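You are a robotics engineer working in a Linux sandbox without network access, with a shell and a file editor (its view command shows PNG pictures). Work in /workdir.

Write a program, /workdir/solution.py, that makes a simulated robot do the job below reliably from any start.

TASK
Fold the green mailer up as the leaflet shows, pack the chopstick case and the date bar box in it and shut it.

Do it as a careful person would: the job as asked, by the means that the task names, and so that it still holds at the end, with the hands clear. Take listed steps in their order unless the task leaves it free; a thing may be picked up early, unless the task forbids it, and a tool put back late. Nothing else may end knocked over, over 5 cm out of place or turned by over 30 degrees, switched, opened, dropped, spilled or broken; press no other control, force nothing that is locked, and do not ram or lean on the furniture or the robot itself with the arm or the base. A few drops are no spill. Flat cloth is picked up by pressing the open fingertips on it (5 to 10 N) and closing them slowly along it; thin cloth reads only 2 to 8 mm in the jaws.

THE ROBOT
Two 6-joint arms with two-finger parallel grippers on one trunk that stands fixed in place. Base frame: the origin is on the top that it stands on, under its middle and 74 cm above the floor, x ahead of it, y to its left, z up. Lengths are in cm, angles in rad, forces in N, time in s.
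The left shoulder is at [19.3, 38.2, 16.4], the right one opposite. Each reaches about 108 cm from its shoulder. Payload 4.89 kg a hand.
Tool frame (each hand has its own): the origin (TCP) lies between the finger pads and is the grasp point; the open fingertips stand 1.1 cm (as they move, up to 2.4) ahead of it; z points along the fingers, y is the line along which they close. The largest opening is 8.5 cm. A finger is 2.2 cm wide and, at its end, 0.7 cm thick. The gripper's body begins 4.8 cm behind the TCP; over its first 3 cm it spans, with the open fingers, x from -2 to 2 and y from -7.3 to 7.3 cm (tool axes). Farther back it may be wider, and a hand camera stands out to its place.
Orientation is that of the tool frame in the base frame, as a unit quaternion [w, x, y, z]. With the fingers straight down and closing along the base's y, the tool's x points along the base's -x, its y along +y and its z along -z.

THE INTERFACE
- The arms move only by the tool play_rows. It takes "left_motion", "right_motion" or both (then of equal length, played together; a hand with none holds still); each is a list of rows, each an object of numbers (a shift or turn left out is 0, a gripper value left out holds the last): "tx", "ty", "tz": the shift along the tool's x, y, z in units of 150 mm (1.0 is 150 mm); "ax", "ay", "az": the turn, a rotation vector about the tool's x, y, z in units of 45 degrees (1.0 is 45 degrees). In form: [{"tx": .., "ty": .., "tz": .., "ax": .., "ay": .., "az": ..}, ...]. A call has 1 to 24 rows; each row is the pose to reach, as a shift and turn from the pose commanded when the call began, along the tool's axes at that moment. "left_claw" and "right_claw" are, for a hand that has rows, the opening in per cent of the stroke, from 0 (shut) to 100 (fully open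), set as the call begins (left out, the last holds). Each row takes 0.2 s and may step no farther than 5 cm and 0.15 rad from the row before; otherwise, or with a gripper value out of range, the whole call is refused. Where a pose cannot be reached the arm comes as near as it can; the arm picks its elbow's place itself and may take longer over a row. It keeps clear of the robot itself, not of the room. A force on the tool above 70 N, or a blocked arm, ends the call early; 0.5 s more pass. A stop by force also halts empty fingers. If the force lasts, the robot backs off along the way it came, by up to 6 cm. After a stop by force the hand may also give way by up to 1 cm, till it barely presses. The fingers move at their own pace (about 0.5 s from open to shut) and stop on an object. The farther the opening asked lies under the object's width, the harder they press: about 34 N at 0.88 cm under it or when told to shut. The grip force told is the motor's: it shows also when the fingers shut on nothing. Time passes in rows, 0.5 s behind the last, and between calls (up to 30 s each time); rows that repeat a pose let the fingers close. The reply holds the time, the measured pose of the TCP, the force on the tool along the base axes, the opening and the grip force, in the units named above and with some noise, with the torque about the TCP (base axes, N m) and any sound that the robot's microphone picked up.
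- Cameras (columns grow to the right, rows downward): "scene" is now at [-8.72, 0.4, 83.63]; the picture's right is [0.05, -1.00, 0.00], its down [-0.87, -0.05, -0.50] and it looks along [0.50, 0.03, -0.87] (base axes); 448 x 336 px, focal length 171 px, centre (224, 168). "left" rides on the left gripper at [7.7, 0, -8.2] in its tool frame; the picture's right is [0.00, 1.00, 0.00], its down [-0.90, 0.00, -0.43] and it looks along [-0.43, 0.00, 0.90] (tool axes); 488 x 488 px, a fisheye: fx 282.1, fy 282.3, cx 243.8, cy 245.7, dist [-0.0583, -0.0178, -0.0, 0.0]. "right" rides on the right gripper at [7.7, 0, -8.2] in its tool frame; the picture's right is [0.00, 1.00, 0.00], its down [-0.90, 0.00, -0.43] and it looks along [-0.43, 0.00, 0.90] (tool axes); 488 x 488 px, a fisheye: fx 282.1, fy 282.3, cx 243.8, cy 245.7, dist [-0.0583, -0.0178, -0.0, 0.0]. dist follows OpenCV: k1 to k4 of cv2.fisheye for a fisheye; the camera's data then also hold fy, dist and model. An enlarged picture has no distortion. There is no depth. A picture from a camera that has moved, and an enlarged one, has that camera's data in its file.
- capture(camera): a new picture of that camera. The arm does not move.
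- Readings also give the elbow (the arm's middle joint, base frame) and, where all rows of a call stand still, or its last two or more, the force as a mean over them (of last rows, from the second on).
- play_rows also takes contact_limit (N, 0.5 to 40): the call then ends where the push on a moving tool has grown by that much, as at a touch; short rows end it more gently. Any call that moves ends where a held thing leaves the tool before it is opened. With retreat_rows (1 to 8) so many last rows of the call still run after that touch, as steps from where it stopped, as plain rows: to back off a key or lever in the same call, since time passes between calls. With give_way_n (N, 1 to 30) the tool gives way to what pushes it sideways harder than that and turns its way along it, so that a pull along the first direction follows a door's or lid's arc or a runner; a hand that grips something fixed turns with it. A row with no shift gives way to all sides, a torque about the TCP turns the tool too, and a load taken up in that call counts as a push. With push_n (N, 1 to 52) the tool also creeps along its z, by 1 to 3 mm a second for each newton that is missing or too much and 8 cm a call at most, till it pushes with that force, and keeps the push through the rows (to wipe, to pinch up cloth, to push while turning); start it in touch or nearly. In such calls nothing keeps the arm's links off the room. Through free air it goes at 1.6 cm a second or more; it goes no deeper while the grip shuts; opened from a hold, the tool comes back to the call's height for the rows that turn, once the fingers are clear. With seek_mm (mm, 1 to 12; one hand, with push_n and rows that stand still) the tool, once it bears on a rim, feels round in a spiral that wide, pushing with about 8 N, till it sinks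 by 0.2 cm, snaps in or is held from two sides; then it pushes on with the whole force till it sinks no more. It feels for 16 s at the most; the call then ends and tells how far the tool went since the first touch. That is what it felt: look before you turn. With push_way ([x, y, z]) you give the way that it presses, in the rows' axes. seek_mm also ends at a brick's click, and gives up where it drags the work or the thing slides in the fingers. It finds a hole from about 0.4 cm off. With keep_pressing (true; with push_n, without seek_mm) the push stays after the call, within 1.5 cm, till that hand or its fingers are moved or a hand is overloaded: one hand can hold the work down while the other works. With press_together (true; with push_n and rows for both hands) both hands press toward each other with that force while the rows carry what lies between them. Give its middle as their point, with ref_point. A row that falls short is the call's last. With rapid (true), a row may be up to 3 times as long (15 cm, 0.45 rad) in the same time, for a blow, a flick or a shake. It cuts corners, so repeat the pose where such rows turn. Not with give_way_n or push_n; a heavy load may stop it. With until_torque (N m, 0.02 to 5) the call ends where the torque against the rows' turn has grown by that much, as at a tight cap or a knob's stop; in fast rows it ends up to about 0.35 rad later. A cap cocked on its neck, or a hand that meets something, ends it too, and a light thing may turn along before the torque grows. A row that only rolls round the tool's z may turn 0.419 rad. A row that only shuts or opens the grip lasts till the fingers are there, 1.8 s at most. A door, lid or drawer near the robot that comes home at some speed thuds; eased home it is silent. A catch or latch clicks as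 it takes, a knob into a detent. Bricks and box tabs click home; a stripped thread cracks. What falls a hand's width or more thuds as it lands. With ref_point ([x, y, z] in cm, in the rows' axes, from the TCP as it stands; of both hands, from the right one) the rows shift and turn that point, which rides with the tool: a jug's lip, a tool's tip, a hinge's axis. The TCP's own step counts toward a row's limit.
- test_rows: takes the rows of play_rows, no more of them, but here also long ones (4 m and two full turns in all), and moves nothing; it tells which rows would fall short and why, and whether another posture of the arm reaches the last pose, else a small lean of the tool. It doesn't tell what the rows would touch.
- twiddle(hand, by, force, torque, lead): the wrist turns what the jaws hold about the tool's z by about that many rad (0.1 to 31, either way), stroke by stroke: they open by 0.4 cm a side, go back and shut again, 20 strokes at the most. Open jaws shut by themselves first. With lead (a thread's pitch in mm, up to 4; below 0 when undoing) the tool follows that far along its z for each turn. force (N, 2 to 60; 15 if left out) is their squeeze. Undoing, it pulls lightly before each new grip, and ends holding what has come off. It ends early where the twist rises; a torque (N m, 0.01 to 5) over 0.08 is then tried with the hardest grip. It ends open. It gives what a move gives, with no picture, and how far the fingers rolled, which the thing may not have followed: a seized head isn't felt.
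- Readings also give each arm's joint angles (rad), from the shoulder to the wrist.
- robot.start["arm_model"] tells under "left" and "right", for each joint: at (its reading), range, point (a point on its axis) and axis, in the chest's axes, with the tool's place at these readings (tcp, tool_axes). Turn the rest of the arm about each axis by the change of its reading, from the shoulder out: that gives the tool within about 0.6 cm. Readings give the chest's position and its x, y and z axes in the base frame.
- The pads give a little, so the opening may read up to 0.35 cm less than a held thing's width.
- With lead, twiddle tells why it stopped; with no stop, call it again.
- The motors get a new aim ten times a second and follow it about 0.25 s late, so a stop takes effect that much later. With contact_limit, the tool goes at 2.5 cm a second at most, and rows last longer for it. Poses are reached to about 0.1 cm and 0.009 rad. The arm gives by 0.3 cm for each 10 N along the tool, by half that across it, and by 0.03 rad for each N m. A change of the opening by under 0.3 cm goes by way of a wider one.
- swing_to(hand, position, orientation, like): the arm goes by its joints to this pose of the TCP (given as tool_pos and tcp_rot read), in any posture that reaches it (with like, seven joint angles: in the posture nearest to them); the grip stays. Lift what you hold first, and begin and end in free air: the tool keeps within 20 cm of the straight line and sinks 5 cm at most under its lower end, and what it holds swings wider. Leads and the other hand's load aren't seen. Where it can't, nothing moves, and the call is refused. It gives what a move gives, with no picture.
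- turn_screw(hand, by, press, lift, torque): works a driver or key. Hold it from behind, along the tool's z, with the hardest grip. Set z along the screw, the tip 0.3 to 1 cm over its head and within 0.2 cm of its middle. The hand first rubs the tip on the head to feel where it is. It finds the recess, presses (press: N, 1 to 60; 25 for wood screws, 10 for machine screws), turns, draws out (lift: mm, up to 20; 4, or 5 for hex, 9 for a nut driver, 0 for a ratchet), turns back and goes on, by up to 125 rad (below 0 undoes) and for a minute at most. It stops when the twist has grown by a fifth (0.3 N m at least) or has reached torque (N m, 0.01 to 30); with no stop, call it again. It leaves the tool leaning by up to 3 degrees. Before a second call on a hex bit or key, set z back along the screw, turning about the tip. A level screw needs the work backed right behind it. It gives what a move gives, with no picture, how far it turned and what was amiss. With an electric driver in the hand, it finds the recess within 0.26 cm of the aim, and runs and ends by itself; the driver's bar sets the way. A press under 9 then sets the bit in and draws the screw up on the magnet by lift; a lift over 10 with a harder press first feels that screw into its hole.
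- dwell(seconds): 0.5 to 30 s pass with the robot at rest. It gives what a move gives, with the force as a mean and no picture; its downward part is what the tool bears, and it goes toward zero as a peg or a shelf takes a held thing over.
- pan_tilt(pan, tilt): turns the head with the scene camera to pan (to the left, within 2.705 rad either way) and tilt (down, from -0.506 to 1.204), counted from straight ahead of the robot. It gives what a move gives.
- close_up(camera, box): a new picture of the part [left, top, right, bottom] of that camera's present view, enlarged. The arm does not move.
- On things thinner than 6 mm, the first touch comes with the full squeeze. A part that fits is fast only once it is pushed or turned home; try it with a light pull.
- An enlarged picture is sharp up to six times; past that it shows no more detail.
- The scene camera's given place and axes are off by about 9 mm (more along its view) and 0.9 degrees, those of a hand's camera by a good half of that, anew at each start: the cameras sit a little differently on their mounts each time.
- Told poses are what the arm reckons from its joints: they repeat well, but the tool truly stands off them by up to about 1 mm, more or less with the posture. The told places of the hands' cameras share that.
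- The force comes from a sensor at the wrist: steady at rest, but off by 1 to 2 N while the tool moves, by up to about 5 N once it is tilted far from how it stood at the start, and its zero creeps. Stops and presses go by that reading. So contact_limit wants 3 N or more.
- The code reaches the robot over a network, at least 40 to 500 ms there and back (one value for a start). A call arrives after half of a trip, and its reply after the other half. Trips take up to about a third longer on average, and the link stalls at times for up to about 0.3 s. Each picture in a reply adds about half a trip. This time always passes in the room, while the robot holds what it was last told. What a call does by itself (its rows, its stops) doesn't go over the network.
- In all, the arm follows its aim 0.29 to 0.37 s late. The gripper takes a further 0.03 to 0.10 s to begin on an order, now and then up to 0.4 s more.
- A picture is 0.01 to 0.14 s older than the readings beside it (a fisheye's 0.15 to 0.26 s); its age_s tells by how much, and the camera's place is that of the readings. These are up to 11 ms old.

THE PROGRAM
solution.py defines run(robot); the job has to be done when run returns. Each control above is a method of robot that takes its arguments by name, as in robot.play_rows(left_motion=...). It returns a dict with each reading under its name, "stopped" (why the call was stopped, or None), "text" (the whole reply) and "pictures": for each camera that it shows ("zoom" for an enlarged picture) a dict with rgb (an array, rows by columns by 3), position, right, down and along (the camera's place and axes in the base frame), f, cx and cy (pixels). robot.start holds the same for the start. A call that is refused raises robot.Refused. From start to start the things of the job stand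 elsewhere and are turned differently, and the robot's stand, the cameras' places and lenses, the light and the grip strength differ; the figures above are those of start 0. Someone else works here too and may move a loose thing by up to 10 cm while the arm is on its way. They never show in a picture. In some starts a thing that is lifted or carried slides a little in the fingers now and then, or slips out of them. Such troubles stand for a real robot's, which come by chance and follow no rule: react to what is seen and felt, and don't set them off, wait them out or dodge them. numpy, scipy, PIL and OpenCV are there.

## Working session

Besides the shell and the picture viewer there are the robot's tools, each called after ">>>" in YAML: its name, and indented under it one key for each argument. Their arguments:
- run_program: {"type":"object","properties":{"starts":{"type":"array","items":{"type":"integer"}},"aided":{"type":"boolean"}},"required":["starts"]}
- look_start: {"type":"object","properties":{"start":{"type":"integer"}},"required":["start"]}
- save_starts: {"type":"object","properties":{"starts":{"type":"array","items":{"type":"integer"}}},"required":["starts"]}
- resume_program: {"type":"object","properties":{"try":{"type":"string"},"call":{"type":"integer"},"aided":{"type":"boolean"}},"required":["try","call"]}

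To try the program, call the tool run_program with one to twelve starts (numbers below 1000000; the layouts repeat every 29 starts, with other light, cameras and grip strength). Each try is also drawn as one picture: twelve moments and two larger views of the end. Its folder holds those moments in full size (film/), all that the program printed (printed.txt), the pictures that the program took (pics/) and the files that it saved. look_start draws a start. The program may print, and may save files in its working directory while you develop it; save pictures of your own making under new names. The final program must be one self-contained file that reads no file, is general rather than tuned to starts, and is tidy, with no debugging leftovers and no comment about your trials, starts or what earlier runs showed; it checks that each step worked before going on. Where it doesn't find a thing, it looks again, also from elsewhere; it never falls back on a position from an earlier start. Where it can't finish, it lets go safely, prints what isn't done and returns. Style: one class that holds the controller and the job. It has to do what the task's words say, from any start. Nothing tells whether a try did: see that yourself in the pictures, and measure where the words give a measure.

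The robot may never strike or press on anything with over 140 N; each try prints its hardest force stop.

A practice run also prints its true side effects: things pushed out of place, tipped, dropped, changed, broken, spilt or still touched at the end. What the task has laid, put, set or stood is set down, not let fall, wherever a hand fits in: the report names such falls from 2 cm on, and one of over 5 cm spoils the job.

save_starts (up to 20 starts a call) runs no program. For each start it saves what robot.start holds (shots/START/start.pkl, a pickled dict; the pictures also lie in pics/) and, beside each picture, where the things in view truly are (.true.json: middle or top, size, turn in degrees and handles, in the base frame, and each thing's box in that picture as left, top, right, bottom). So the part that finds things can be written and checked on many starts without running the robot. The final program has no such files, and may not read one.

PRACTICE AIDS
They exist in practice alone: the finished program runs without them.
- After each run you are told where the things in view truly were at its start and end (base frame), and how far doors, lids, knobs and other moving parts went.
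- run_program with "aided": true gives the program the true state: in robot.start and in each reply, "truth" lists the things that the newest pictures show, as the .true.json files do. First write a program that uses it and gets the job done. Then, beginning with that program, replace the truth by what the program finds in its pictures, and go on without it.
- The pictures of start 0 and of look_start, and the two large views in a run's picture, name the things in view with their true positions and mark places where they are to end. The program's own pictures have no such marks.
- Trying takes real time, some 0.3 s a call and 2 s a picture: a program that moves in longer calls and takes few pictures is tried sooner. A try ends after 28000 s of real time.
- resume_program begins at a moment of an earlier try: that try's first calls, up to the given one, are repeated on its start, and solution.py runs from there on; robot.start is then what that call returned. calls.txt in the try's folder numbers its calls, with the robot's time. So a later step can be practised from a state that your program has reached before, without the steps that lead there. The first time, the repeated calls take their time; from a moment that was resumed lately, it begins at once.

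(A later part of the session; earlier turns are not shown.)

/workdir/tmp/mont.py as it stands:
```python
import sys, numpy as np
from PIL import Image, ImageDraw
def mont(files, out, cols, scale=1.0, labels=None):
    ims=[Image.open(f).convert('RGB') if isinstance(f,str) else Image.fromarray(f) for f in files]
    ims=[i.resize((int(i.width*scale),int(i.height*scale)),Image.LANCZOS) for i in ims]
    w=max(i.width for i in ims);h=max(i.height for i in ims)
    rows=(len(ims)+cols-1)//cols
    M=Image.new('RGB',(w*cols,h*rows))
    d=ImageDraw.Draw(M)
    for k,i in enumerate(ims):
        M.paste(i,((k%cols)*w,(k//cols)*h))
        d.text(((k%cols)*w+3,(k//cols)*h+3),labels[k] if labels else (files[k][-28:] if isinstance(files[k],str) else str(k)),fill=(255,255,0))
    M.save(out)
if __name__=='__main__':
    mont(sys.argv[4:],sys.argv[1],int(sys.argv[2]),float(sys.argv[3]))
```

View /workdir/tmp/m.png

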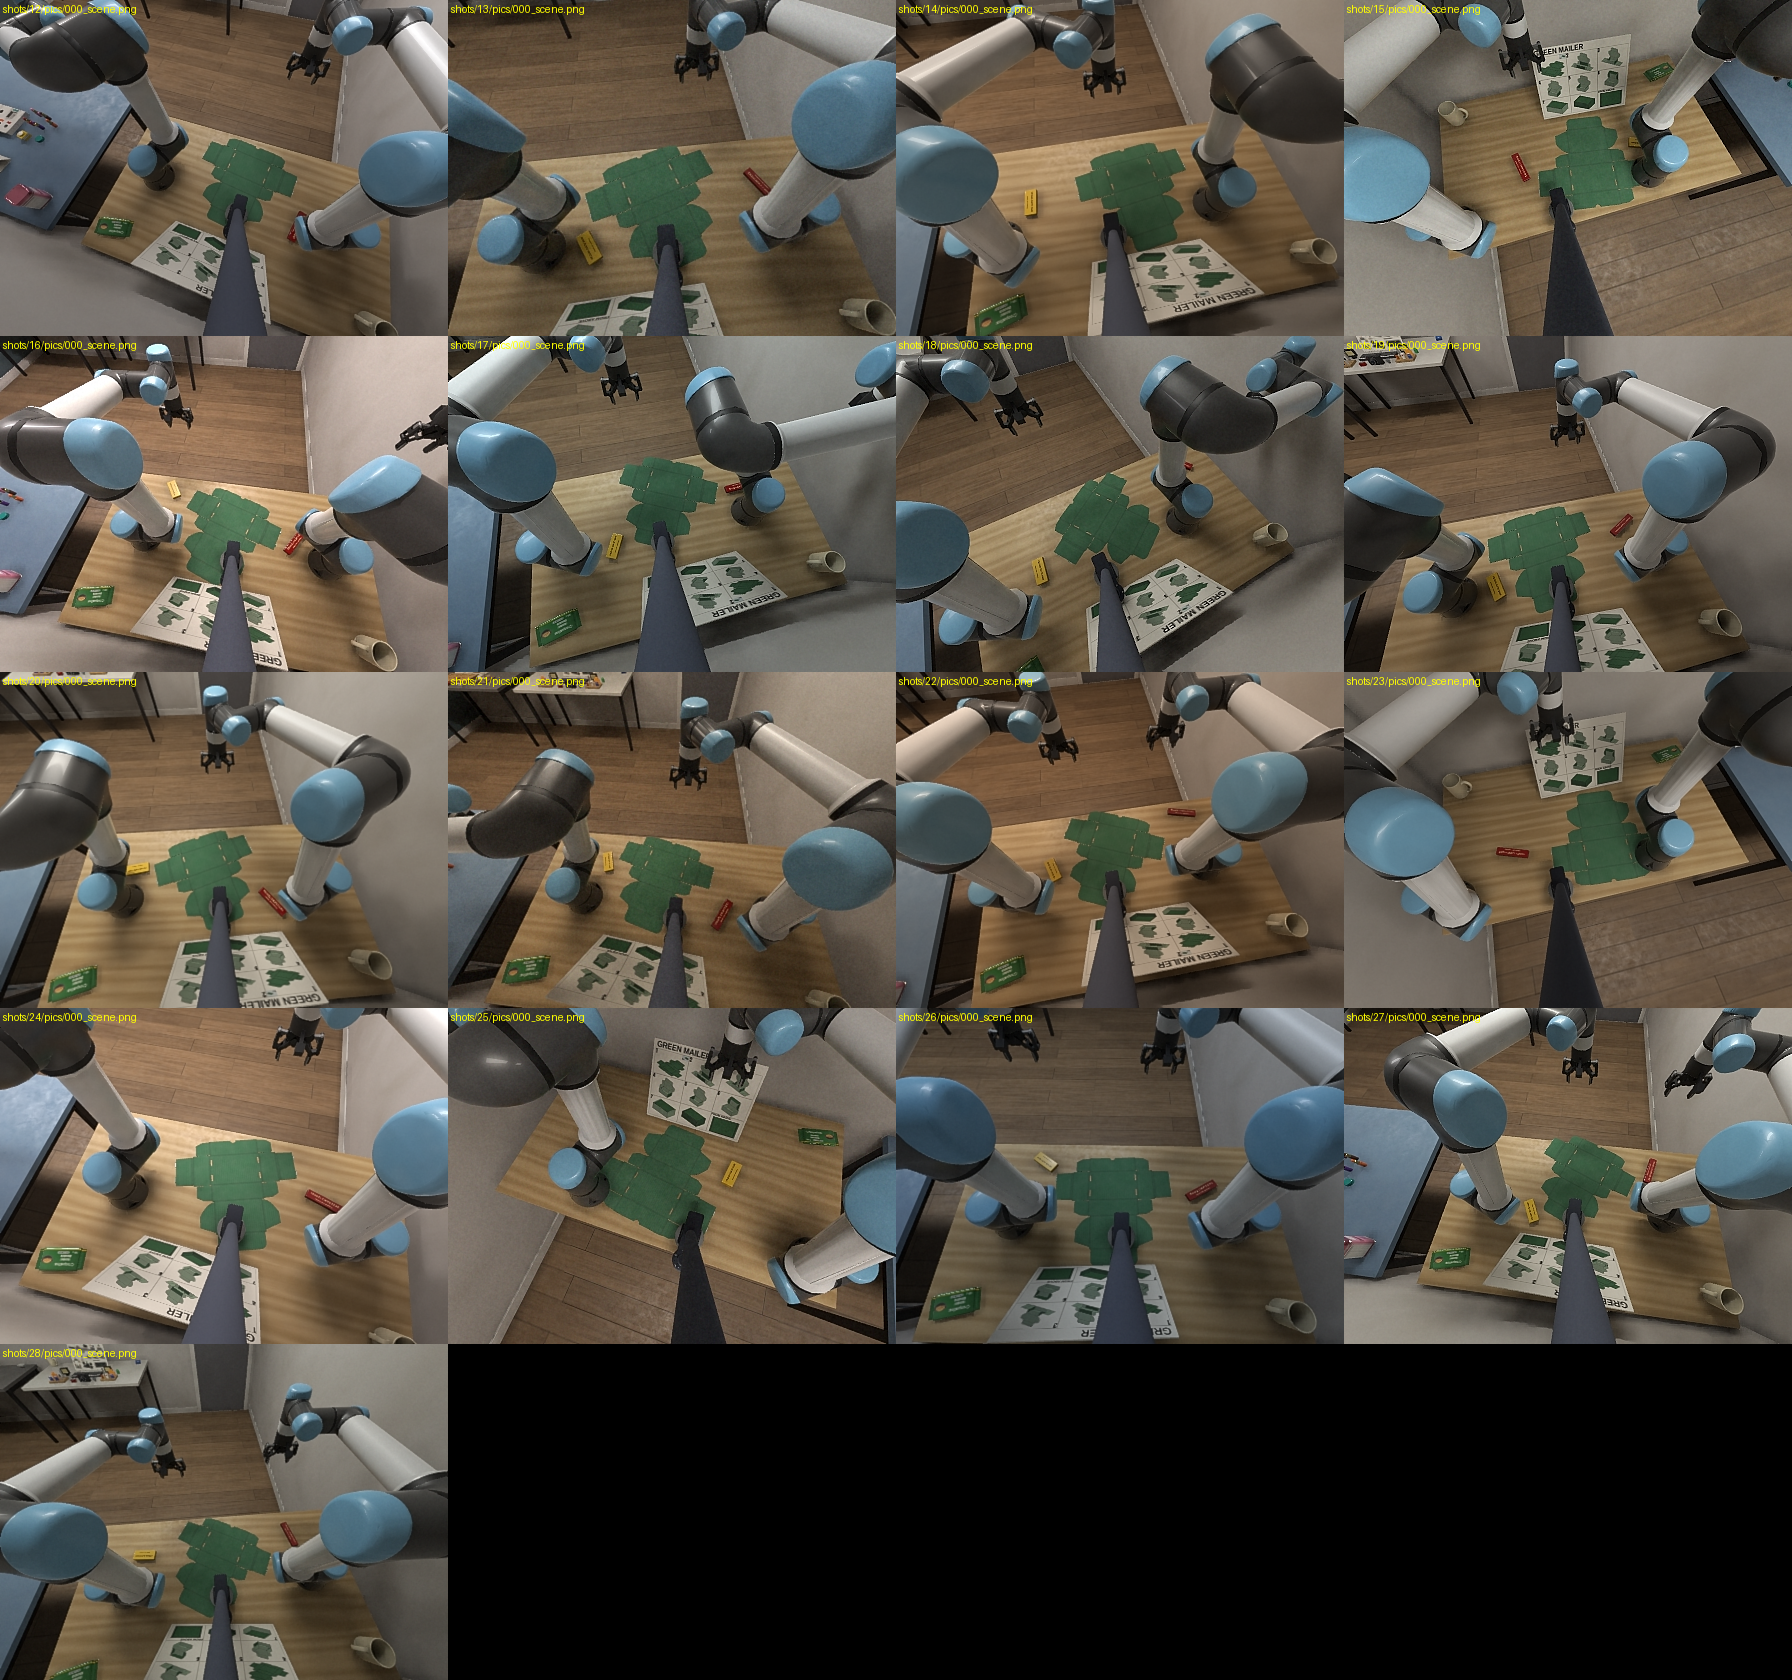

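```bash
cd /workdir; python3 - <<'E'
import json,pickle,numpy as np
G={}
for s in range(29):
    T={}
    for c in ['scene','left','right']:
        for t in json.load(open(f'shots/{s}/pics/000_{c}.true.json'))['things']: T[t['name']]=t
    m=T['green mailer inside']; a=np.radians(m['yaw']); c=np.array(m['top'][:2])
    R=np.array([[np.cos(a),np.sin(a)],[-np.sin(a),np.cos(a)]])
    for n,t in T.items():
        if 'pivot' in t:
            G.setdefault(n,[]).append((R@(np.array(t['centre'][:2])-c),R@(np.array(t['pivot'][:2])-c),R@np.array(t['axis'][:2]),t['shut_open'],[R@(np.array(h[:2])-c) for h in t.get('handles',[])],t['pivot'][2],t['now']))
    if s==15: print(json.dumps(T,indent=0).replace('\n',' '))
np.set_printoptions(precision=2,suppress=True)
for n,v in G.items():
    print(n,len(v),'centre',np.mean([x[0] for x in v],0),'pivot',np.mean([x[1] for x in v],0),'axis',np.mean([x[2] for x in v],0),v[0][3],'h',np.mean([x[4] for x in v],0) if v[0][4] else None, v[0][5],[x[6] for x in v][:4])
E
cat > solution.py <<'E'
import numpy as np
def run(robot):
    r=robot.capture(camera='scene')
    print(r['text'])
    r=robot.close_up(camera='scene',box=[185,30,295,120])
    r=robot.close_up(camera='scene',box=[190,40,245,85])
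    r=robot.close_up(camera='scene',box=[235,35,290,80])
    r=robot.close_up(camera='scene',box=[190,75,245,120])
    r=robot.close_up(camera='scene',box=[235,70,290,115])
    r=robot.close_up(camera='scene',box=[180,105,310,220])
    print(r['text'])
    print([m for m in dir(robot) if not m.startswith('_')])
E
```

```text
{ "green mailer": { "name": "green mailer", "centre": [ 10.0, -17.4, 0.2 ], "size": [ 20.6, 12.8, 0.3 ], "yaw": -99.0, "tilt": 0, "foot_top_z": [ 0.0, 0.3 ], "box": [ 516, 175, 527, 199 ] }, "chopstick case": { "name": "chopstick case", "centre": [ 23.6, 12.8, 1.0 ], "size": [ 14.0, 3.4, 1.9 ], "yaw": -168.0, "tilt": 0, "foot_top_z": [ 0.0, 1.9 ] }, "green mailer inside": { "name": "green mailer inside", "top": [ 10.4, -17.4, 0.3 ], "size": [ 16.2, 10.1 ], "yaw": -99.0 }, "date bar box": { "name": "date bar box", "centre": [ 19.9, -43.7, 1.0 ], "size": [ 10.5, 4.6, 2.0 ], "yaw": 68.0, "tilt": 0, "foot_top_z": [ 0.0, 2.0 ], "box": [ 475, 179, 508, 228 ] }, "leaflet": { "name": "leaflet", "centre": [ 53.7, -24.9, 13.3 ], "size": [ 42.0, 19.3, 26.5 ], "yaw": -94.0, "tilt": 0, "foot_top_z": [ 0.0, 26.5 ], "box": [ 384, 282, 529, 470 ] }, "green mailer left lid wing": { "name": "green mailer left lid wing", "centre": [ 31.1, -8.9, 0.2 ], "handles": [ [ 32.8, -6.6, 0.2 ] ], "moves": "turns", "axis": [ 0.99, -0.16, 0.0 ], "pivot": [ 30.4, -11.3, 0.2 ], "now": 0.0, "shut_open": [ 90.0, 0.0 ] }, "green mailer tuck flap": { "name": "green mailer tuck flap", "centre": [ 38.3, -21.9, 0.2 ], "handles": [ [ 40.4, -22.2, 0.2 ] ], "moves": "turns", "axis": [ -0.16, -0.99, 0.0 ], "pivot": [ 35.3, -21.4, 0.2 ], "now": -0.0, "shut_open": [ 90.0, 0.0 ], "box": [ 493, 262, 520, 294 ] }, "green mailer left back ear": { "name": "green mailer left back ear", "centre": [ 21.6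, -6.2, 0.2 ], "handles": [ [ 21.5, -3.8, 0.2 ] ], "moves": "turns", "axis": [ 0.99, -0.16, 0.0 ], "pivot": [ 21.3, -9.1, 0.2 ], "now": 0.0, "shut_open": [ 90.0, 0.0 ] }, "green mailer lid": { "name": "green mailer lid", "centre": [ 29.1, -20.4, 0.2 ], "moves": "turns", "axis": [ -0.16, -0.99, 0.0 ], "pivot": [ 23.0, -19.4, 0.2 ], "now": -0.0, "shut_open": [ 90.0, 0.0 ], "box": [ 500, 215, 522, 275 ] }, "green mailer back wall": { "name": "green mailer back wall", "centre": [ 19.7, -18.9, 0.2 ], "moves": "turns", "axis": [ -0.16, -0.99, 0.0 ], "pivot": [ 16.4, -18.4, 0.2 ], "now": -0.0, "shut_open": [ 90.0, 0.0 ], "box": [ 511, 187, 528, 224 ] }, "lid": { "name": "lid", "centre": [ 57.5, -111.0, 10.7 ], "size": [ 8.2, 8.2, 1.8 ], "yaw": -102.0, "tilt": 0, "foot_top_z": [ 9.8, 11.6 ], "box": [ 126, 394, 166, 426 ] }, "green mailer left inner wall": { "name": "green mailer left inner wall", "centre": [ 13.3, 3.4, 0.2 ], "handles": [ [ 13.7, 5.9, 0.2 ] ], "moves": "turns", "axis": [ 0.99, -0.16, 0.0 ], "pivot": [ 12.8, 0.1, 0.2 ], "now": 0.0, "shut_open": [ 90.0, 0.0 ] } }
green mailer left front ear 21 centre [-12.87 -10.02] pivot [-10.01 -10.22] axis [-0.  1.] [90.0, 0.0] h [[-15.2   -9.62]] 0.2 [-0.0, -0.0, -0.0, -0.0]
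green mailer front wall 24 centre [ -0.   -10.14] pivot [-0.  -6.8] axis [-1. -0.] [90.0, 0.0] h None 0.2 [0.0, 0.0, 0.0, 0.0]
green mailer left inner wall 15 centre [-21.03  -0.39] pivot [-17.72  -0.39] axis [-0.  1.] [90.0, 0.0] h [[-23.55  -0.38]] 0.2 [0.0, 0.0, 0.0, 0.0]
green mailer right front ear 19 centre [ 12.84 -10.04] pivot [  9.98 -10.23] axis [ 0. -1.] [90.0, 0.0] h [[15.17 -9.64]] 0.2 [-0.0, -0.0, -0.0, -0.0]
green mailer left wall top 15 centre [-17.4  -0.4] pivot [-17.05  -0.39] axis [-0.  1.] [90.0, 0.0] h None 0.2 [0.0, 0.0, 0.0, 0.0]
green mailer left outer wall 15 centre [-13.73  -0.41] pivot [-10.35  -0.41] axis [-0.  1.] [90.0, 0.0] h None 0.2 [0.0, 0.0, 0.0, 0.0]
green mailer left back ear 7 centre [-12.87   9.25] pivot [-9.98  9.42] axis [-0.  1.] [90.0, 0.0] h [[-15.18   8.84]] 0.2 [0.0, 0.0, 0.0, 0.0]
green mailer right outer wall 13 centre [13.72 -0.42] pivot [10.32 -0.42] axis [ 0. -1.] [90.0, 0.0] h None 0.2 [0.0, 0.0, 0.0, 0.0]
green mailer right wall top 13 centre [17.38 -0.43] pivot [17.02 -0.44] axis [ 0. -1.] [90.0, 0.0] h None 0.2 [0.0, 0.0, 0.0, 0.0]
green mailer left lid wing 4 centre [-11.68  19.07] pivot [-9.19 18.8 ] axis [-0.  1.] [90.0, 0.0] h [[-14.2  20.4]] 0.2 [0.0, 0.0, 0.0, 0.0]
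green mailer right inner wall 12 centre [21.   -0.43] pivot [17.72 -0.44] axis [ 0. -1.] [90.0, 0.0] h [[23.53 -0.43]] 0.2 [0.0, 0.0, 0.0, 0.0]
green mailer right back ear 7 centre [12.86  9.24] pivot [9.99 9.44] axis [ 0. -1.] [90.0, 0.0] h [[15.17  8.84]] 0.2 [0.0, 0.0, 0.0, 0.0]
green mailer back wall 5 centre [-0.01  9.38] pivot [0.01 5.99] axis [1. 0.] [90.0, 0.0] h None 0.2 [-0.0, -0.0, -0.0, -0.0]
green mailer tuck flap 3 centre [ 0.03 28.23] pivot [ 0.02 25.2 ] axis [1. 0.] [90.0, 0.0] h [[ 0.02 30.41]] 0.2 [-0.0, -0.0, -0.0]
green mailer lid 3 centre [ 0.01 18.97] pivot [ 0.01 12.72] axis [1. 0.] [90.0, 0.0] h None 0.2 [-0.0, -0.0, -0.0]
green mailer right lid wing 2 centre [11.68 19.01] pivot [ 9.19 18.78] axis [ 0. -1.] [90.0, 0.0] h [[14.2  20.36]] 0.2 [0.0, 0.0]
```

>>> run_program:
  starts: [15]
  aided: true

```text
start 15: the program ran to its end; ended at 1 s after 7 calls; force stops 0; side effects: none; picture: runs/004_start15/film.png
truly, at the start (base frame, cm): green mailer middle [10.0, -17.4, 0.2], turned -99.0 degrees; chopstick case middle [23.6, 12.8, 1.0], turned -168.0 degrees; green mailer inside top [10.4, -17.4, 0.3], turned -99.0 degrees; date bar box middle [19.9, -43.7, 1.0], turned 68.0 degrees; leaflet middle [53.7, -24.9, 13.3], turned -94.0 degrees; green mailer left lid wing middle [31.1, -8.9, 0.2], turned to 0.0 degrees (shut 90.0, open 0.0); green mailer tuck flap middle [38.3, -21.9, 0.2], turned to -0.0 degrees (shut 90.0, open 0.0); green mailer left back ear middle [21.6, -6.2, 0.2], turned to 0.0 degrees (shut 90.0, open 0.0); green mailer lid middle [29.1, -20.4, 0.2], turned to -0.0 degrees (shut 90.0, open 0.0); green mailer back wall middle [19.7, -18.9, 0.2], turned to -0.0 degrees (shut 90.0, open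 0.0); lid middle [57.5, -111.0, 10.7], turned -102.0 degrees; green mailer left inner wall middle [13.3, 3.4, 0.2], turned to 0.0 degrees (shut 90.0, open 0.0)
truly, at the end (base frame, cm): green mailer middle [10.0, -17.4, 0.2], turned -99.0 degrees; chopstick case middle [23.6, 12.8, 1.0], turned -168.0 degrees; green mailer inside top [10.4, -17.4, 0.3], turned -99.0 degrees; date bar box middle [19.9, -43.7, 1.0], turned 68.0 degrees; leaflet middle [53.7, -24.9, 13.3], turned -94.0 degrees; green mailer left lid wing middle [31.1, -8.9, 0.2], turned to 0.0 degrees (shut 90.0, open 0.0); green mailer tuck flap middle [38.3, -21.9, 0.2], turned to -0.0 degrees (shut 90.0, open 0.0); green mailer left back ear middle [21.6, -6.2, 0.2], turned to 0.0 degrees (shut 90.0, open 0.0); green mailer lid middle [29.1, -20.4, 0.2], turned to -0.0 degrees (shut 90.0, open 0.0); green mailer back wall middle [19.7, -18.9, 0.2], turned to -0.0 degrees (shut 90.0, open 0.0); lid middle [57.5, -111.0, 10.7], turned -102.0 degrees; green mailer left inner wall middle [13.3, 3.4, 0.2], turned to 0.0 degrees (shut 90.0, open 0.0)
truly, parts that move: green mailer left lid wing turns from 90 (shut) to 0 (open) degrees: 0 at the start, 0 to 0 on the way, 0 at the end; green mailer tuck flap turns from 90 (shut) to 0 (open) degrees: -0 at the start, -0 to -0 on the way, -0 at the end; green mailer left back ear turns from 90 (shut) to 0 (open) degrees: 0 at the start, 0 to 0 on the way, 0 at the end; green mailer lid turns from 90 (shut) to 0 (open) degrees: -0 at the start, -0 to -0 on the way, -0 at the end; green mailer back wall turns from 90 (shut) to 0 (open) degrees: -0 at the start, -0 to -0 on the way, -0 at the end; green mailer left inner wall turns from 90 (shut) to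 0 (open) degrees: 0 at the start, 0 to 0 on the way, 0 at the end
taken
2.92 times; it has an f, cx and cy of its own
['Refused', 'start']
```

```bash
cd /workdir; ls -R runs/004_start15; cat runs/004_start15/printed.txt runs/004_start15/calls.txt; python3 tmp/mont.py tmp/m.png 3 1 runs/004_start15/pics/*zoom.png
```

```text
runs/004_start15:
calls.txt
film
film.png
pics
printed.txt
solution.py

runs/004_start15/film:
00_0s.png
01_0s.png
02_0s.png
03_0s.png
04_0s.png
05_0s.png
06_0s.png
07_0s.png
08_0s.png
09_1s.png
10_1s.png
11_1s.png

runs/004_start15/pics:
000_left.json
000_left.png
000_right.json
000_right.png
000_scene.json
000_scene.png
001_scene.json
001_scene.png
002_zoom.json
002_zoom.png
003_zoom.json
003_zoom.png
004_zoom.json
004_zoom.png
005_zoom.json
005_zoom.png
006_zoom.json
006_zoom.png
007_zoom.json
007_zoom.png
taken
2.92 times; it has an f, cx and cy of its own
['Refused', 'start']
1 0.1 s capture
2 0.2 s close_up
3 0.4 s close_up
4 0.5 s close_up
5 0.7 s close_up
6 0.8 s close_up
7 1.0 s close_up
```

View /workdir/tmp/m.png

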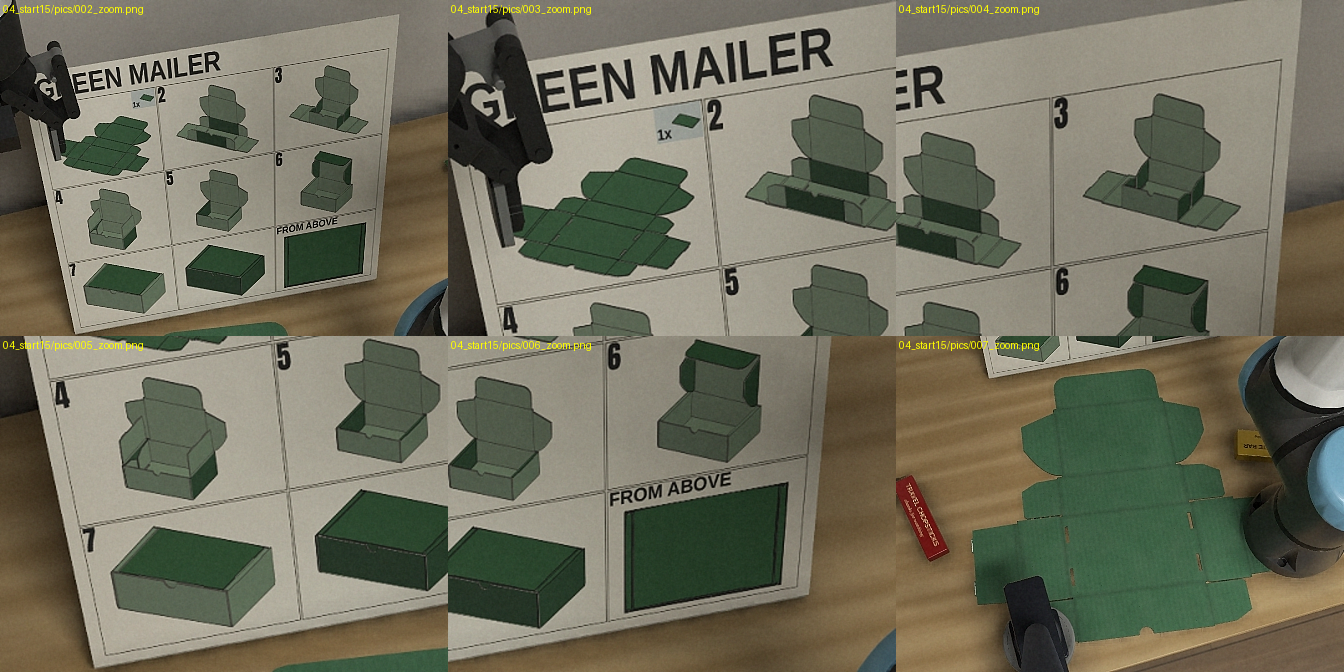

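View /workdir/runs/004_start15/film.png

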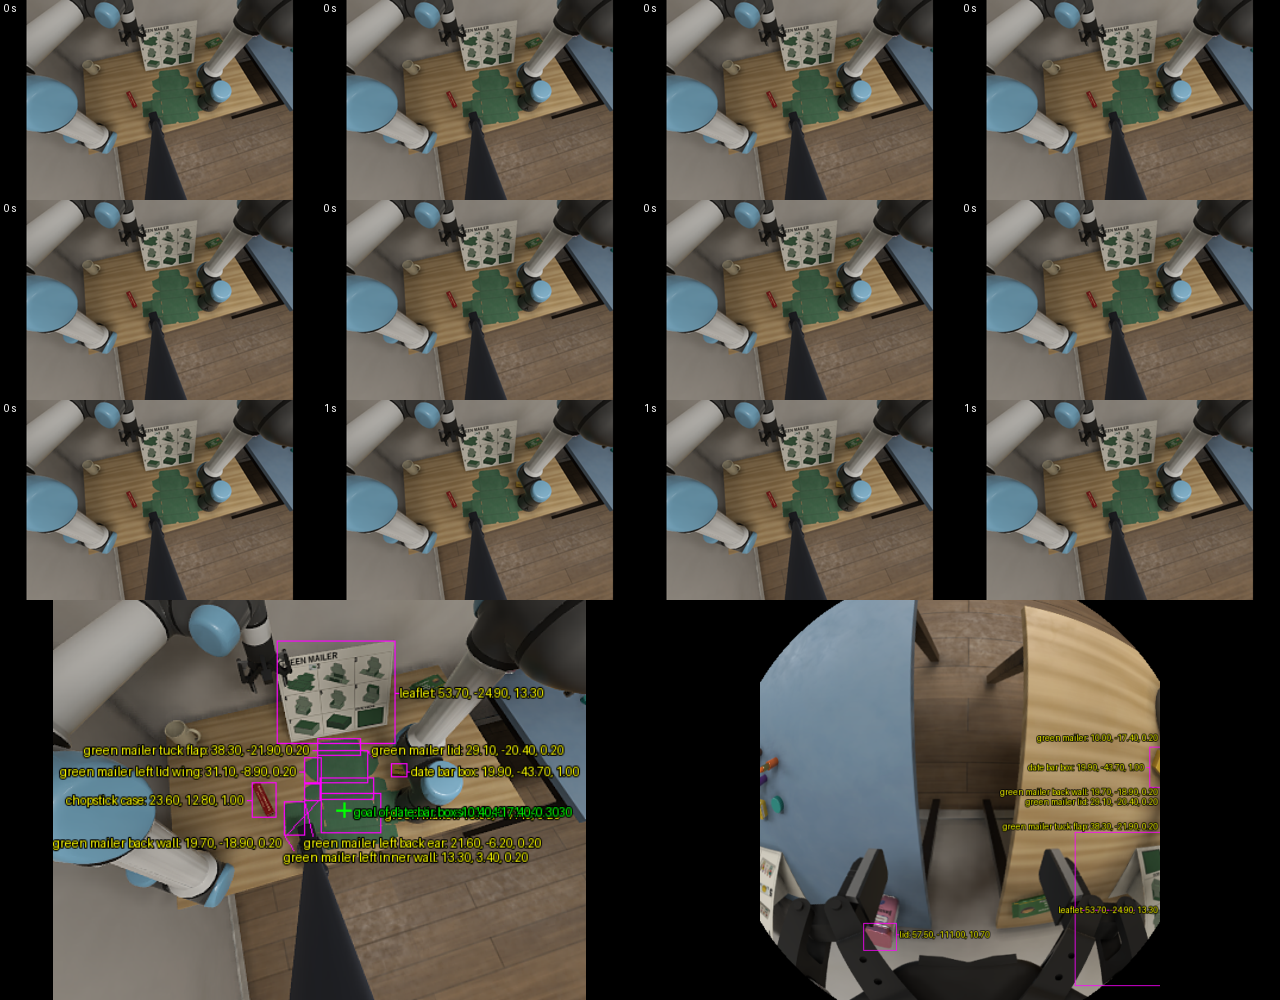

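```bash
cd /workdir; mkdir -p dev; cat > dev/lib0.py <<'E'
import numpy as np, cv2, json, pickle
from scipy.spatial.transform import Rotation as Rot
np.set_printoptions(precision=2,suppress=True,linewidth=160)
def q2R(q): return Rot.from_quat([q[1],q[2],q[3],q[0]]).as_matrix()
def R2q(R):
    q=Rot.from_matrix(R).as_quat(); return [float(q[3]),float(q[0]),float(q[1]),float(q[2])]
def unit(v):
    v=np.asarray(v,float); return v/np.linalg.norm(v)
def frame(z,y):
    z=unit(z); y=np.asarray(y,float); y=unit(y-z*(y@z)); return np.column_stack([np.cross(y,z),y,z])
def framex(z,x):
    z=unit(z); x=np.asarray(x,float); x=unit(x-z*(x@z)); return np.column_stack([x,np.cross(z,x),z])
class B:
    def __init__(s,robot):
        s.r=robot; s.last=robot.start; s.cmd={}; s.n=0
        for h in ('left','right'): s.sync(h)
    def pose(s,h): return np.array(s.last[h+'_tool_pos'],float),q2R(s.last[h+'_tcp_rot'])
    def sync(s,h): s.cmd[h]=s.pose(h)
    def rows(s,h,poses):
        p0,R0=s.cmd[h]; out=[]
        for p,R in poses:
            t=R0.T@(p-p0)/15; a=Rot.from_matrix(R0.T@R).as_rotvec()/(np.pi/4)
            out.append(dict(tx=t[0],ty=t[1],tz=t[2],ax=a[0],ay=a[1],az=a[2]))
        return [{k:float(v) for k,v in r.items()} for r in out]
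    def line(s,a,b,step=4.0,ang=0.13,n=None):
        rv=Rot.from_matrix(a[1].T@b[1]).as_rotvec()
        n=n or max(1,int(np.ceil(max(np.linalg.norm(b[0]-a[0])/step,np.linalg.norm(rv)/ang))))
        return [(a[0]+(b[0]-a[0])*k/n,a[1]@Rot.from_rotvec(rv*k/n).as_matrix()) for k in range(1,n+1)]
    def play(s,paths,claw={},**kw):
        n=max(len(p) for p in paths.values())
        paths={h:list(p)+[p[-1]]*(n-len(p)) for h,p in paths.items()}
        for i in range(0,n,24):
            a={h+'_motion':s.rows(h,p[i:i+24]) for h,p in paths.items()}
            for h,c in claw.items(): a[h+'_claw']=c
            s.last=s.r.play_rows(**a,**kw); s.n+=1
            for h,p in paths.items(): s.cmd[h]=p[i:i+24][-1]
            if s.last['stopped']:
                print('STOP',s.last['stopped'])
                for h in paths: s.sync(h)
                break
        return s.last
    def go(s,h,p,R=None,claw=None,step=4.0,**kw):
        R=s.cmd[h][1] if R is None else R
        r=s.play({h:s.line(s.cmd[h],(np.array(p,float),R),step)},{} if claw is None else {h:claw},**kw)
        return r
    def show(s,h,tag=''):
        p,R=s.pose(h); L=s.last
        print(tag,h,'p',p,'err',p-s.cmd[h][0],'aerr %.3f'%np.linalg.norm(Rot.from_matrix(R.T@s.cmd[h][1]).as_rotvec()),'F',L[h+'_contact_force'],'T',L[h+'_ft_torque'],'w',L[h+'_gripper_width'],'q',L[h+'_joint angles'])
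E
cat dev/lib0.py - > solution.py <<'E'
def run(robot):
    b=B(robot)
    r=b.go('right',[35,-5,28],claw=0)
    print(r['text']); print(r.keys(), r.get('pictures',{}).keys())
    robot.capture(camera='right')
    r=b.go('right',[22,-22,12],framex([-0.5,0.5,-0.6],[0.5,-0.5,0.8]) if 0 else framex([0,0.6,-0.6],[0,0.5,0.8]))
    b.show('right')
    robot.capture(camera='right')
    r=b.go('right',[15,-18,10],framex([-0.6,0.6,-0.35],[0,0.0,0.8]))
    b.show('right')
    robot.capture(camera='right')
    r=robot.capture(camera='scene')
    print(r['truth'])
E
```

```text
(no output)
```

>>> run_program:
  starts: [0]
  aided: true

```text
start 0: the program ran to its end; ended at 8 s after 7 calls; force stops 0; side effects: none; picture: runs/005_start0/film.png
truly, at the start (base frame, cm): green mailer middle [25.3, 2.1, 0.2], turned 79.0 degrees; chopstick case middle [20.5, -36.6, 1.0], turned 145.0 degrees; green mailer inside top [24.9, 2.2, 0.3], turned 79.0 degrees; date bar box middle [19.1, 33.5, 1.0], turned 45.0 degrees; green mailer left front ear middle [32.4, -12.4, 0.2], turned to -0.0 degrees (shut 90.0, open 0.0); green mailer front wall middle [34.9, 0.3, 0.2], turned to 0.0 degrees (shut 90.0, open 0.0)
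truly, at the end (base frame, cm): green mailer middle [25.3, 2.1, 0.2], turned 79.0 degrees; chopstick case middle [20.5, -36.6, 1.0], turned 145.0 degrees; green mailer inside top [24.9, 2.2, 0.3], turned 79.0 degrees; date bar box middle [19.1, 33.5, 1.0], turned 45.0 degrees; green mailer left inner wall middle [21.4, -18.6, 0.2], turned to 0.0 degrees (shut 90.0, open 0.0); green mailer left wall top middle [22.1, -15.0, 0.2], turned to 0.0 degrees (shut 90.0, open 0.0); green mailer left outer wall middle [22.8, -11.4, 0.2], turned to 0.0 degrees (shut 90.0, open 0.0); green mailer left back ear middle [13.5, -8.8, 0.2], turned to 0.0 degrees (shut 90.0, open 0.0); green mailer left front ear middle [32.4, -12.4, 0.2], turned to -0.0 degrees (shut 90.0, open 0.0); green mailer left lid wing middle [4.1, -5.8, 0.2], turned to 0.0 degrees (shut 90.0, open 0.0); green mailer back wall middle [15.7, 3.9, 0.2], turned to -0.0 degrees (shut 90.0, open 0.0); green mailer lid middle [6.3, 5.7, 0.2], turned to -0.0 degrees (shut 90.0, open 0.0); green mailer front wall middle [34.9, 0.3, 0.2], turned to 0.0 degrees (shut 90.0, open 0.0); green mailer tuck flap middle [-2.7, 7.4, 0.2], turned to -0.0 degrees (shut 90.0, open 0.0); green mailer right back ear middle [18.3, 16.5, 0.2], turned to 0.0 degrees (shut 90.0, open 0.0); green mailer right outer wall middle [27.9, 15.5, 0.2], turned to 0.0 degrees (shut 90.0, open 0.0)
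truly, parts that move: green mailer left front ear turns from 90 (shut) to 0 (open) degrees: -0 at the start, -0 to -0 on the way, -0 at the end; green mailer front wall turns from 90 (shut) to 0 (open) degrees: 0 at the start, 0 to 0 on the way, 0 at the end; green mailer left outer wall turns from 90 (shut) to 0 (open) degrees: 0 at the start, 0 to 0 on the way, 0 at the end; green mailer left wall top turns from 90 (shut) to 0 (open) degrees: 0 at the start, 0 to 0 on the way, 0 at the end; green mailer right front ear turns from 90 (shut) to 0 (open) degrees: -0 at the start, -0 to -0 on the way, -0 at the end; green mailer left inner wall turns from 90 (shut) to 0 (open) degrees: 0 at the start, 0 to 0 on the way, 0 at the end; green mailer back wall turns from 90 (shut) to 0 (open) degrees: -0 at the start, -0 to -0 on the way, -0 at the end; green mailer right outer wall turns from 90 (shut) to 0 (open) degrees: 0 at the start, 0 to 0 on the way, 0 at the end
0.1], 'yaw': 79.0}, {'name': 'date bar box', 'centre': [19.1, 33.5, 1.0], 'size': [10.5, 4.6, 2.0], 'yaw': 45.0, 'tilt': 0, 'foot_top_z': [0.0, 2.0]}, {'name': 'green mailer left inner wall', 'centre': [21.4, -18.6, 0.2], 'handles': [[20.9, -21.1, 0.2]], 'moves': 'turns', 'axis': [-0.98, 0.19, 0.0], 'pivot': [22.0, -15.3, 0.2], 'now': 0.0, 'shut_open': [90.0, 0.0]}, {'name': 'green mailer left wall top', 'centre': [22.1, -15.0, 0.2], 'moves': 'turns', 'axis': [-0.98, 0.19, 0.0], 'pivot': [22.2, -14.7, 0.2], 'now': 0.0, 'shut_open': [90.0, 0.0]}, {'name': 'green mailer left outer wall', 'centre': [22.8, -11.4, 0.2], 'moves': 'turns', 'axis': [-0.98, 0.19, 0.0], 'pivot': [23.4, -8.1, 0.2], 'now': 0.0, 'shut_open': [90.0, 0.0]}, {'name': 'green mailer left back ear', 'centre': [13.5, -8.8, 0.2], 'handles': [[13.4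, -11.1, 0.2]], 'moves': 'turns', 'axis': [-0.98, 0.19, 0.0], 'pivot': [13.8, -5.9, 0.2], 'now': 0.0, 'shut_open': [90.0, 0.0]}, {'name': 'green mailer left front ear', 'centre': [32.4, -12.4, 0.2], 'handles': [[31.6, -14.6, 0.2]], 'moves': 'turns', 'axis': [-0.98, 0.19, 0.0], 'pivot': [33.1, -9.6, 0.2], 'now': -0.0, 'shut_open': [90.0, 0.0]}, {'name': 'green mailer left lid wing', 'centre': [4.1, -5.8, 0.2], 'handles': [[2.3, -8.0, 0.2]], 'moves': 'turns', 'axis': [-0.98, 0.19, 0.0], 'pivot': [4.8, -3.4, 0.2], 'now': 0.0, 'shut_open': [90.0, 0.0]}, {'name': 'green mailer back wall', 'centre': [15.7, 3.9, 0.2], 'moves': 'turns', 'axis': [0.19, 0.98, 0.0], 'pivot': [19.0, 3.3, 0.2], 'now': -0.0, 'shut_open': [90.0, 0.0]}, {'name': 'green mailer lid', 'centre': [6.3, 5.7, 0.2], 'moves': 'turns', 'axis': [0.19, 0.98, 0.0], 'pivot': [12.5, 4.5, 0.2], 'now': -0.0, 'shut_open': [90.0, 0.0]}, {'name': 'green mailer front wall', 'centre': [34.9, 0.3, 0.2], 'moves': 'turns', 'axis': [-0.19, -0.98, 0.0], 'pivot': [31.6, 0.9, 0.2], 'now': 0.0, 'shut_open': [90.0, 0.0]}, {'name': 'green mailer tuck flap', 'centre': [-2.7, 7.4, 0.2], 'handles': [[-4.9, 7.8, 0.2]], 'moves': 'turns', 'axis': [0.19, 0.98, 0.0], 'pivot': [0.2, 6.8, 0.2], 'now': -0.0, 'shut_open': [90.0, 0.0]}, {'name': 'green mailer right back ear', 'centre': [18.3, 16.5, 0.2], 'handles': [[19.1, 18.7, 0.2]], 'moves': 'turns', 'axis': [0.98, -0.19, 0.0], 'pivot': [17.5, 13.7, 0.2], 'now': 0.0, 'shut_open': [90.0, 0.0]}, {'name': 'green mailer right outer wall', 'centre': [27.9, 15.5, 0.2], 'moves': 'turns', 'axis': [0.98, -0.19, 0.0], 'pivot': [27.3, 12.2, 0.2], 'now': 0.0, 'shut_open': [90.0, 0.0]}]
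```

```bash
cd /workdir; D=runs/005_start0; cut -c1-400 $D/printed.txt | head -40; ls $D/pics | grep png | tr '\n' ' '; cat $D/calls.txt; python3 tmp/mont.py tmp/m.png 2 1.5 $(ls $D/pics/00[1-9]*.png)
```

```text
clock: 2.3
left_tool_pos: [28.28, 71.0, 25.51]
left_tcp_rot: [0.0, 0.0, 1.0, 0.0]
left_contact_force: [0.3, 0.8, 0.3]
left_ft_torque: [-0.09, 0.06, -0.01]
left_gripper_width: 8.53
left_grip_force: 0.1
left_joint angles: [-1.29, -0.351, 0.0, 2.091, 1.74, 1.571, -1.29]
left_elbow: [2.59, 27.78, 56.29]
right_tool_pos: [34.97, -5.0, 28.05]
right_tcp_rot: [0.001, 0.0, 1.0, -0.001]
right_contact_force: [0.8, 0.2, -0.5]
right_ft_torque: [-0.02, 0.11, 0.03]
right_gripper_width: 0.0
right_grip_force: 27.5
right_joint angles: [0.618, -0.086, 0.0, 1.822, 1.738, 1.573, 0.62]
right_elbow: [2.6, -43.49, 58.69]
right joints allow a turn about the tool's z of: [2.443, -3.665]
chest position: [0.02, 0.01, 16.41]
chest axes: [[1.0, 0.0, 0.0], [0.0, 1.0, 0.0], [0.0, 0.0, 1.0]]
head pan, tilt: [0.054, 1.051]
dict_keys(['stopped', 'text', 'clock', 'left_tool_pos', 'left_tcp_rot', 'left_contact_force', 'left_ft_torque', 'left_gripper_width', 'left_grip_force', 'left_joint angles', 'left_elbow', 'right_tool_pos', 'right_tcp_rot', 'right_contact_force', 'right_ft_torque', 'right_gripper_width', 'right_grip_force', 'right_joint angles', 'right_elbow', "right joints allow a turn about the tool's z of", 'che
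 right p [ 23.86 -19.58  14.29] err [1.86 2.42 2.29] aerr 0.249 F [-1.0, -1.5, 0.2] T [0.17, -0.17, -0.06] w 0.0 q [-0.349, -0.833, 0.0, 2.623, 1.429, 0.965, 0.86]
 right p [ 16.45 -17.33  11.39] err [1.45 0.67 1.39] aerr 0.244 F [-0.2, -2.3, 0.2] T [0.23, -0.08, -0.2] w 0.0 q [-0.003, -0.14, 0.0, 2.466, 1.346, 1.086, 0.316]
[{'name': 'green mailer', 'centre': [25.3, 2.1, 0.2], 'size': [20.6, 12.8, 0.3], 'yaw': 79.0, 'tilt': 0, 'foot_top_z': [0.0, 0.3]}, {'name': 'chopstick case', 'centre': [20.5, -36.6, 1.0], 'size': [14.0, 3.4, 1.9], 'yaw': 145.0, 'tilt': 0, 'foot_top_z': [0.0, 1.9]}, {'name': 'green mailer inside', 'top': [24.9, 2.2, 0.3], 'size': [16.2, 10.1], 'yaw': 79.0}, {'name': 'date bar box', 'centre': [19.1
000_left.png 000_right.png 000_scene.png 002_right.png 005_right.png 007_right.png 008_scene.png 1 2.3 s play_rows
2 2.4 s capture
3 5.8 s play_rows
4 5.9 s capture
5 8.1 s play_rows
6 8.2 s capture
7 8.3 s capture
```

View /workdir/tmp/m.png

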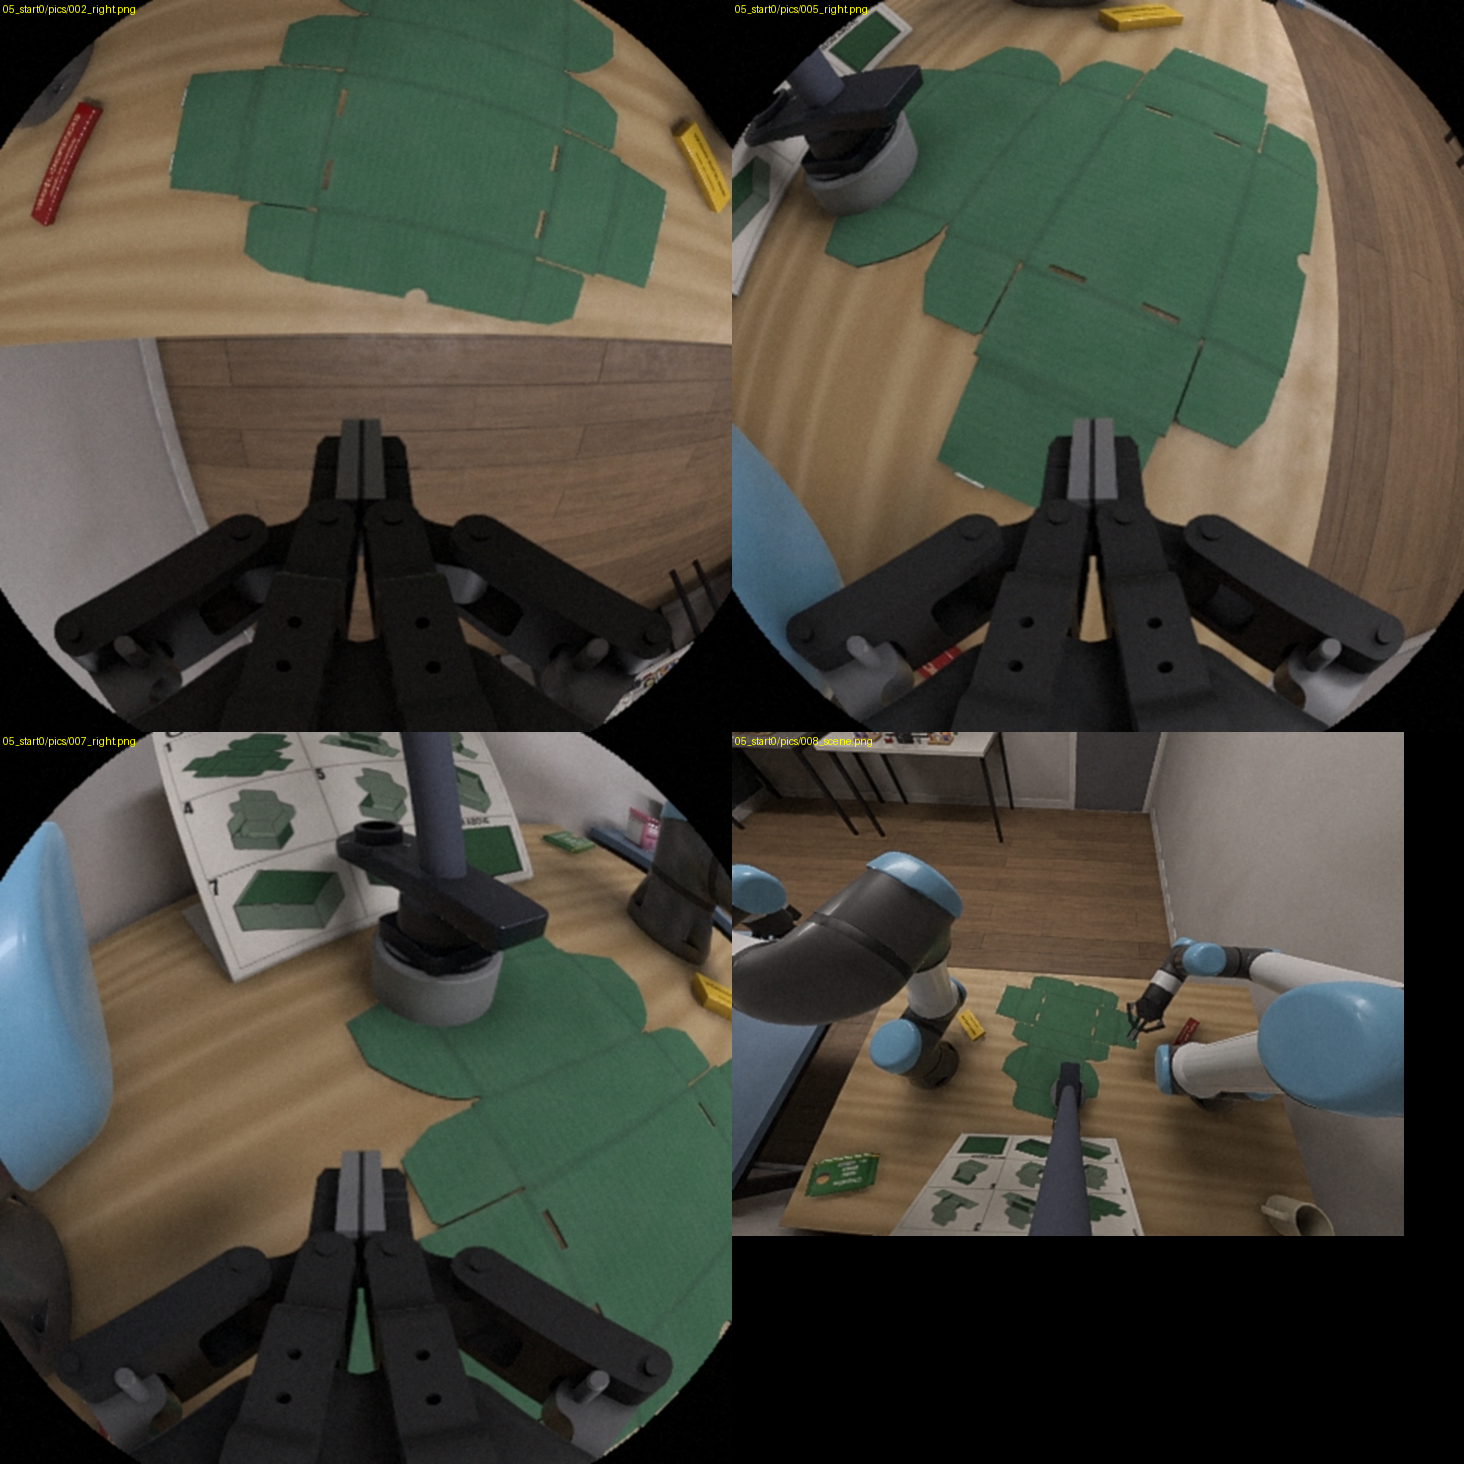

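```bash
cd /workdir; pip list 2>/dev/null | head -40; which gcc g++ cc; cat >> dev/lib0.py <<'E'
    def truth(s,cam='scene',r=None):
        r=r or s.r.capture(camera=cam); T={t['name'].replace('green mailer ',''):t for t in r['truth']}
        s.T=T
        if 'green mailer' in T:
            m=T['green mailer']
        print('  t=%.0f'%r['clock'],'M',(m['centre'],m['yaw'],m['tilt']) if 'green mailer' in T else None,{''.join(w[0] for w in n.split()) if ' ' in n else n:t['now'] for n,t in T.items() if 'now' in t and abs(t['now'])>0.4})
        return T
    def setM(s,c,yaw):
        a=np.radians(yaw); s.Mc=np.array([c[0],c[1],0.]); s.MR=np.array([[np.cos(a),-np.sin(a),0],[np.sin(a),np.cos(a),0],[0,0,1]])
    def P(s,u,v,z): return s.Mc+s.MR@np.array([u,v,z],float)
    def D(s,u,v,z): return s.MR@np.array([u,v,z],float)
    def tip(s,p,R,off=(0,0,2.4)): return (np.asarray(p,float)-R@np.array(off,float),R)
    def f(s,h,tag=''):
        p,R=s.pose(h); L=s.last
        print(tag,h[0],'tipM',s.MR.T@(p+R[:,2]*2.4-s.Mc),'err',s.MR.T@(p-s.cmd[h][0]),'ae %.3f'%np.linalg.norm(Rot.from_matrix(R.T@s.cmd[h][1]).as_rotvec()),'F',s.MR.T@np.array(L[h+'_contact_force']),'w',L[h+'_gripper_width'],*[l for l in L['text'].split('\n') if 'sound' in l or 'heard' in l or 'click' in l])
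E
cat dev/lib0.py - > solution.py <<'E'
def run(robot):
    b=B(robot); b.setM([25.3,2.1],79)
    RL=framex([0,0,-1],b.D(1,0,0))
    RR=framex([0,0,-1],b.D(-1,0,0))
    b.go('left',b.P(6,0,25),RL,claw=0)
    b.go('left',b.P(6,0,4),RL); b.f('left')
    r=b.go('left',b.P(6,0,2),RL,contact_limit=4,step=0.2); b.f('left'); print(r['text'])
    r=b.play({'left':[b.cmd['left']]*5},push_n=8); b.f('left'); print(r['text']); b.sync('left')
    p=b.cmd['left'][0]
    r=b.go('left',p+[3,0,0],step=0.4,push_n=8); b.f('left'); b.sync('left')
    b.truth()
    r=b.go('left',p,step=0.4,push_n=8); b.f('left'); b.sync('left')
    b.truth()
E
```

```text
which: no gcc in (/usr/local/sbin:/usr/local/bin:/usr/sbin:/usr/bin:/sbin:/bin)
which: no g++ in (/usr/local/sbin:/usr/local/bin:/usr/sbin:/usr/bin:/sbin:/bin)
which: no cc in (/usr/local/sbin:/usr/local/bin:/usr/sbin:/usr/bin:/sbin:/bin)
```

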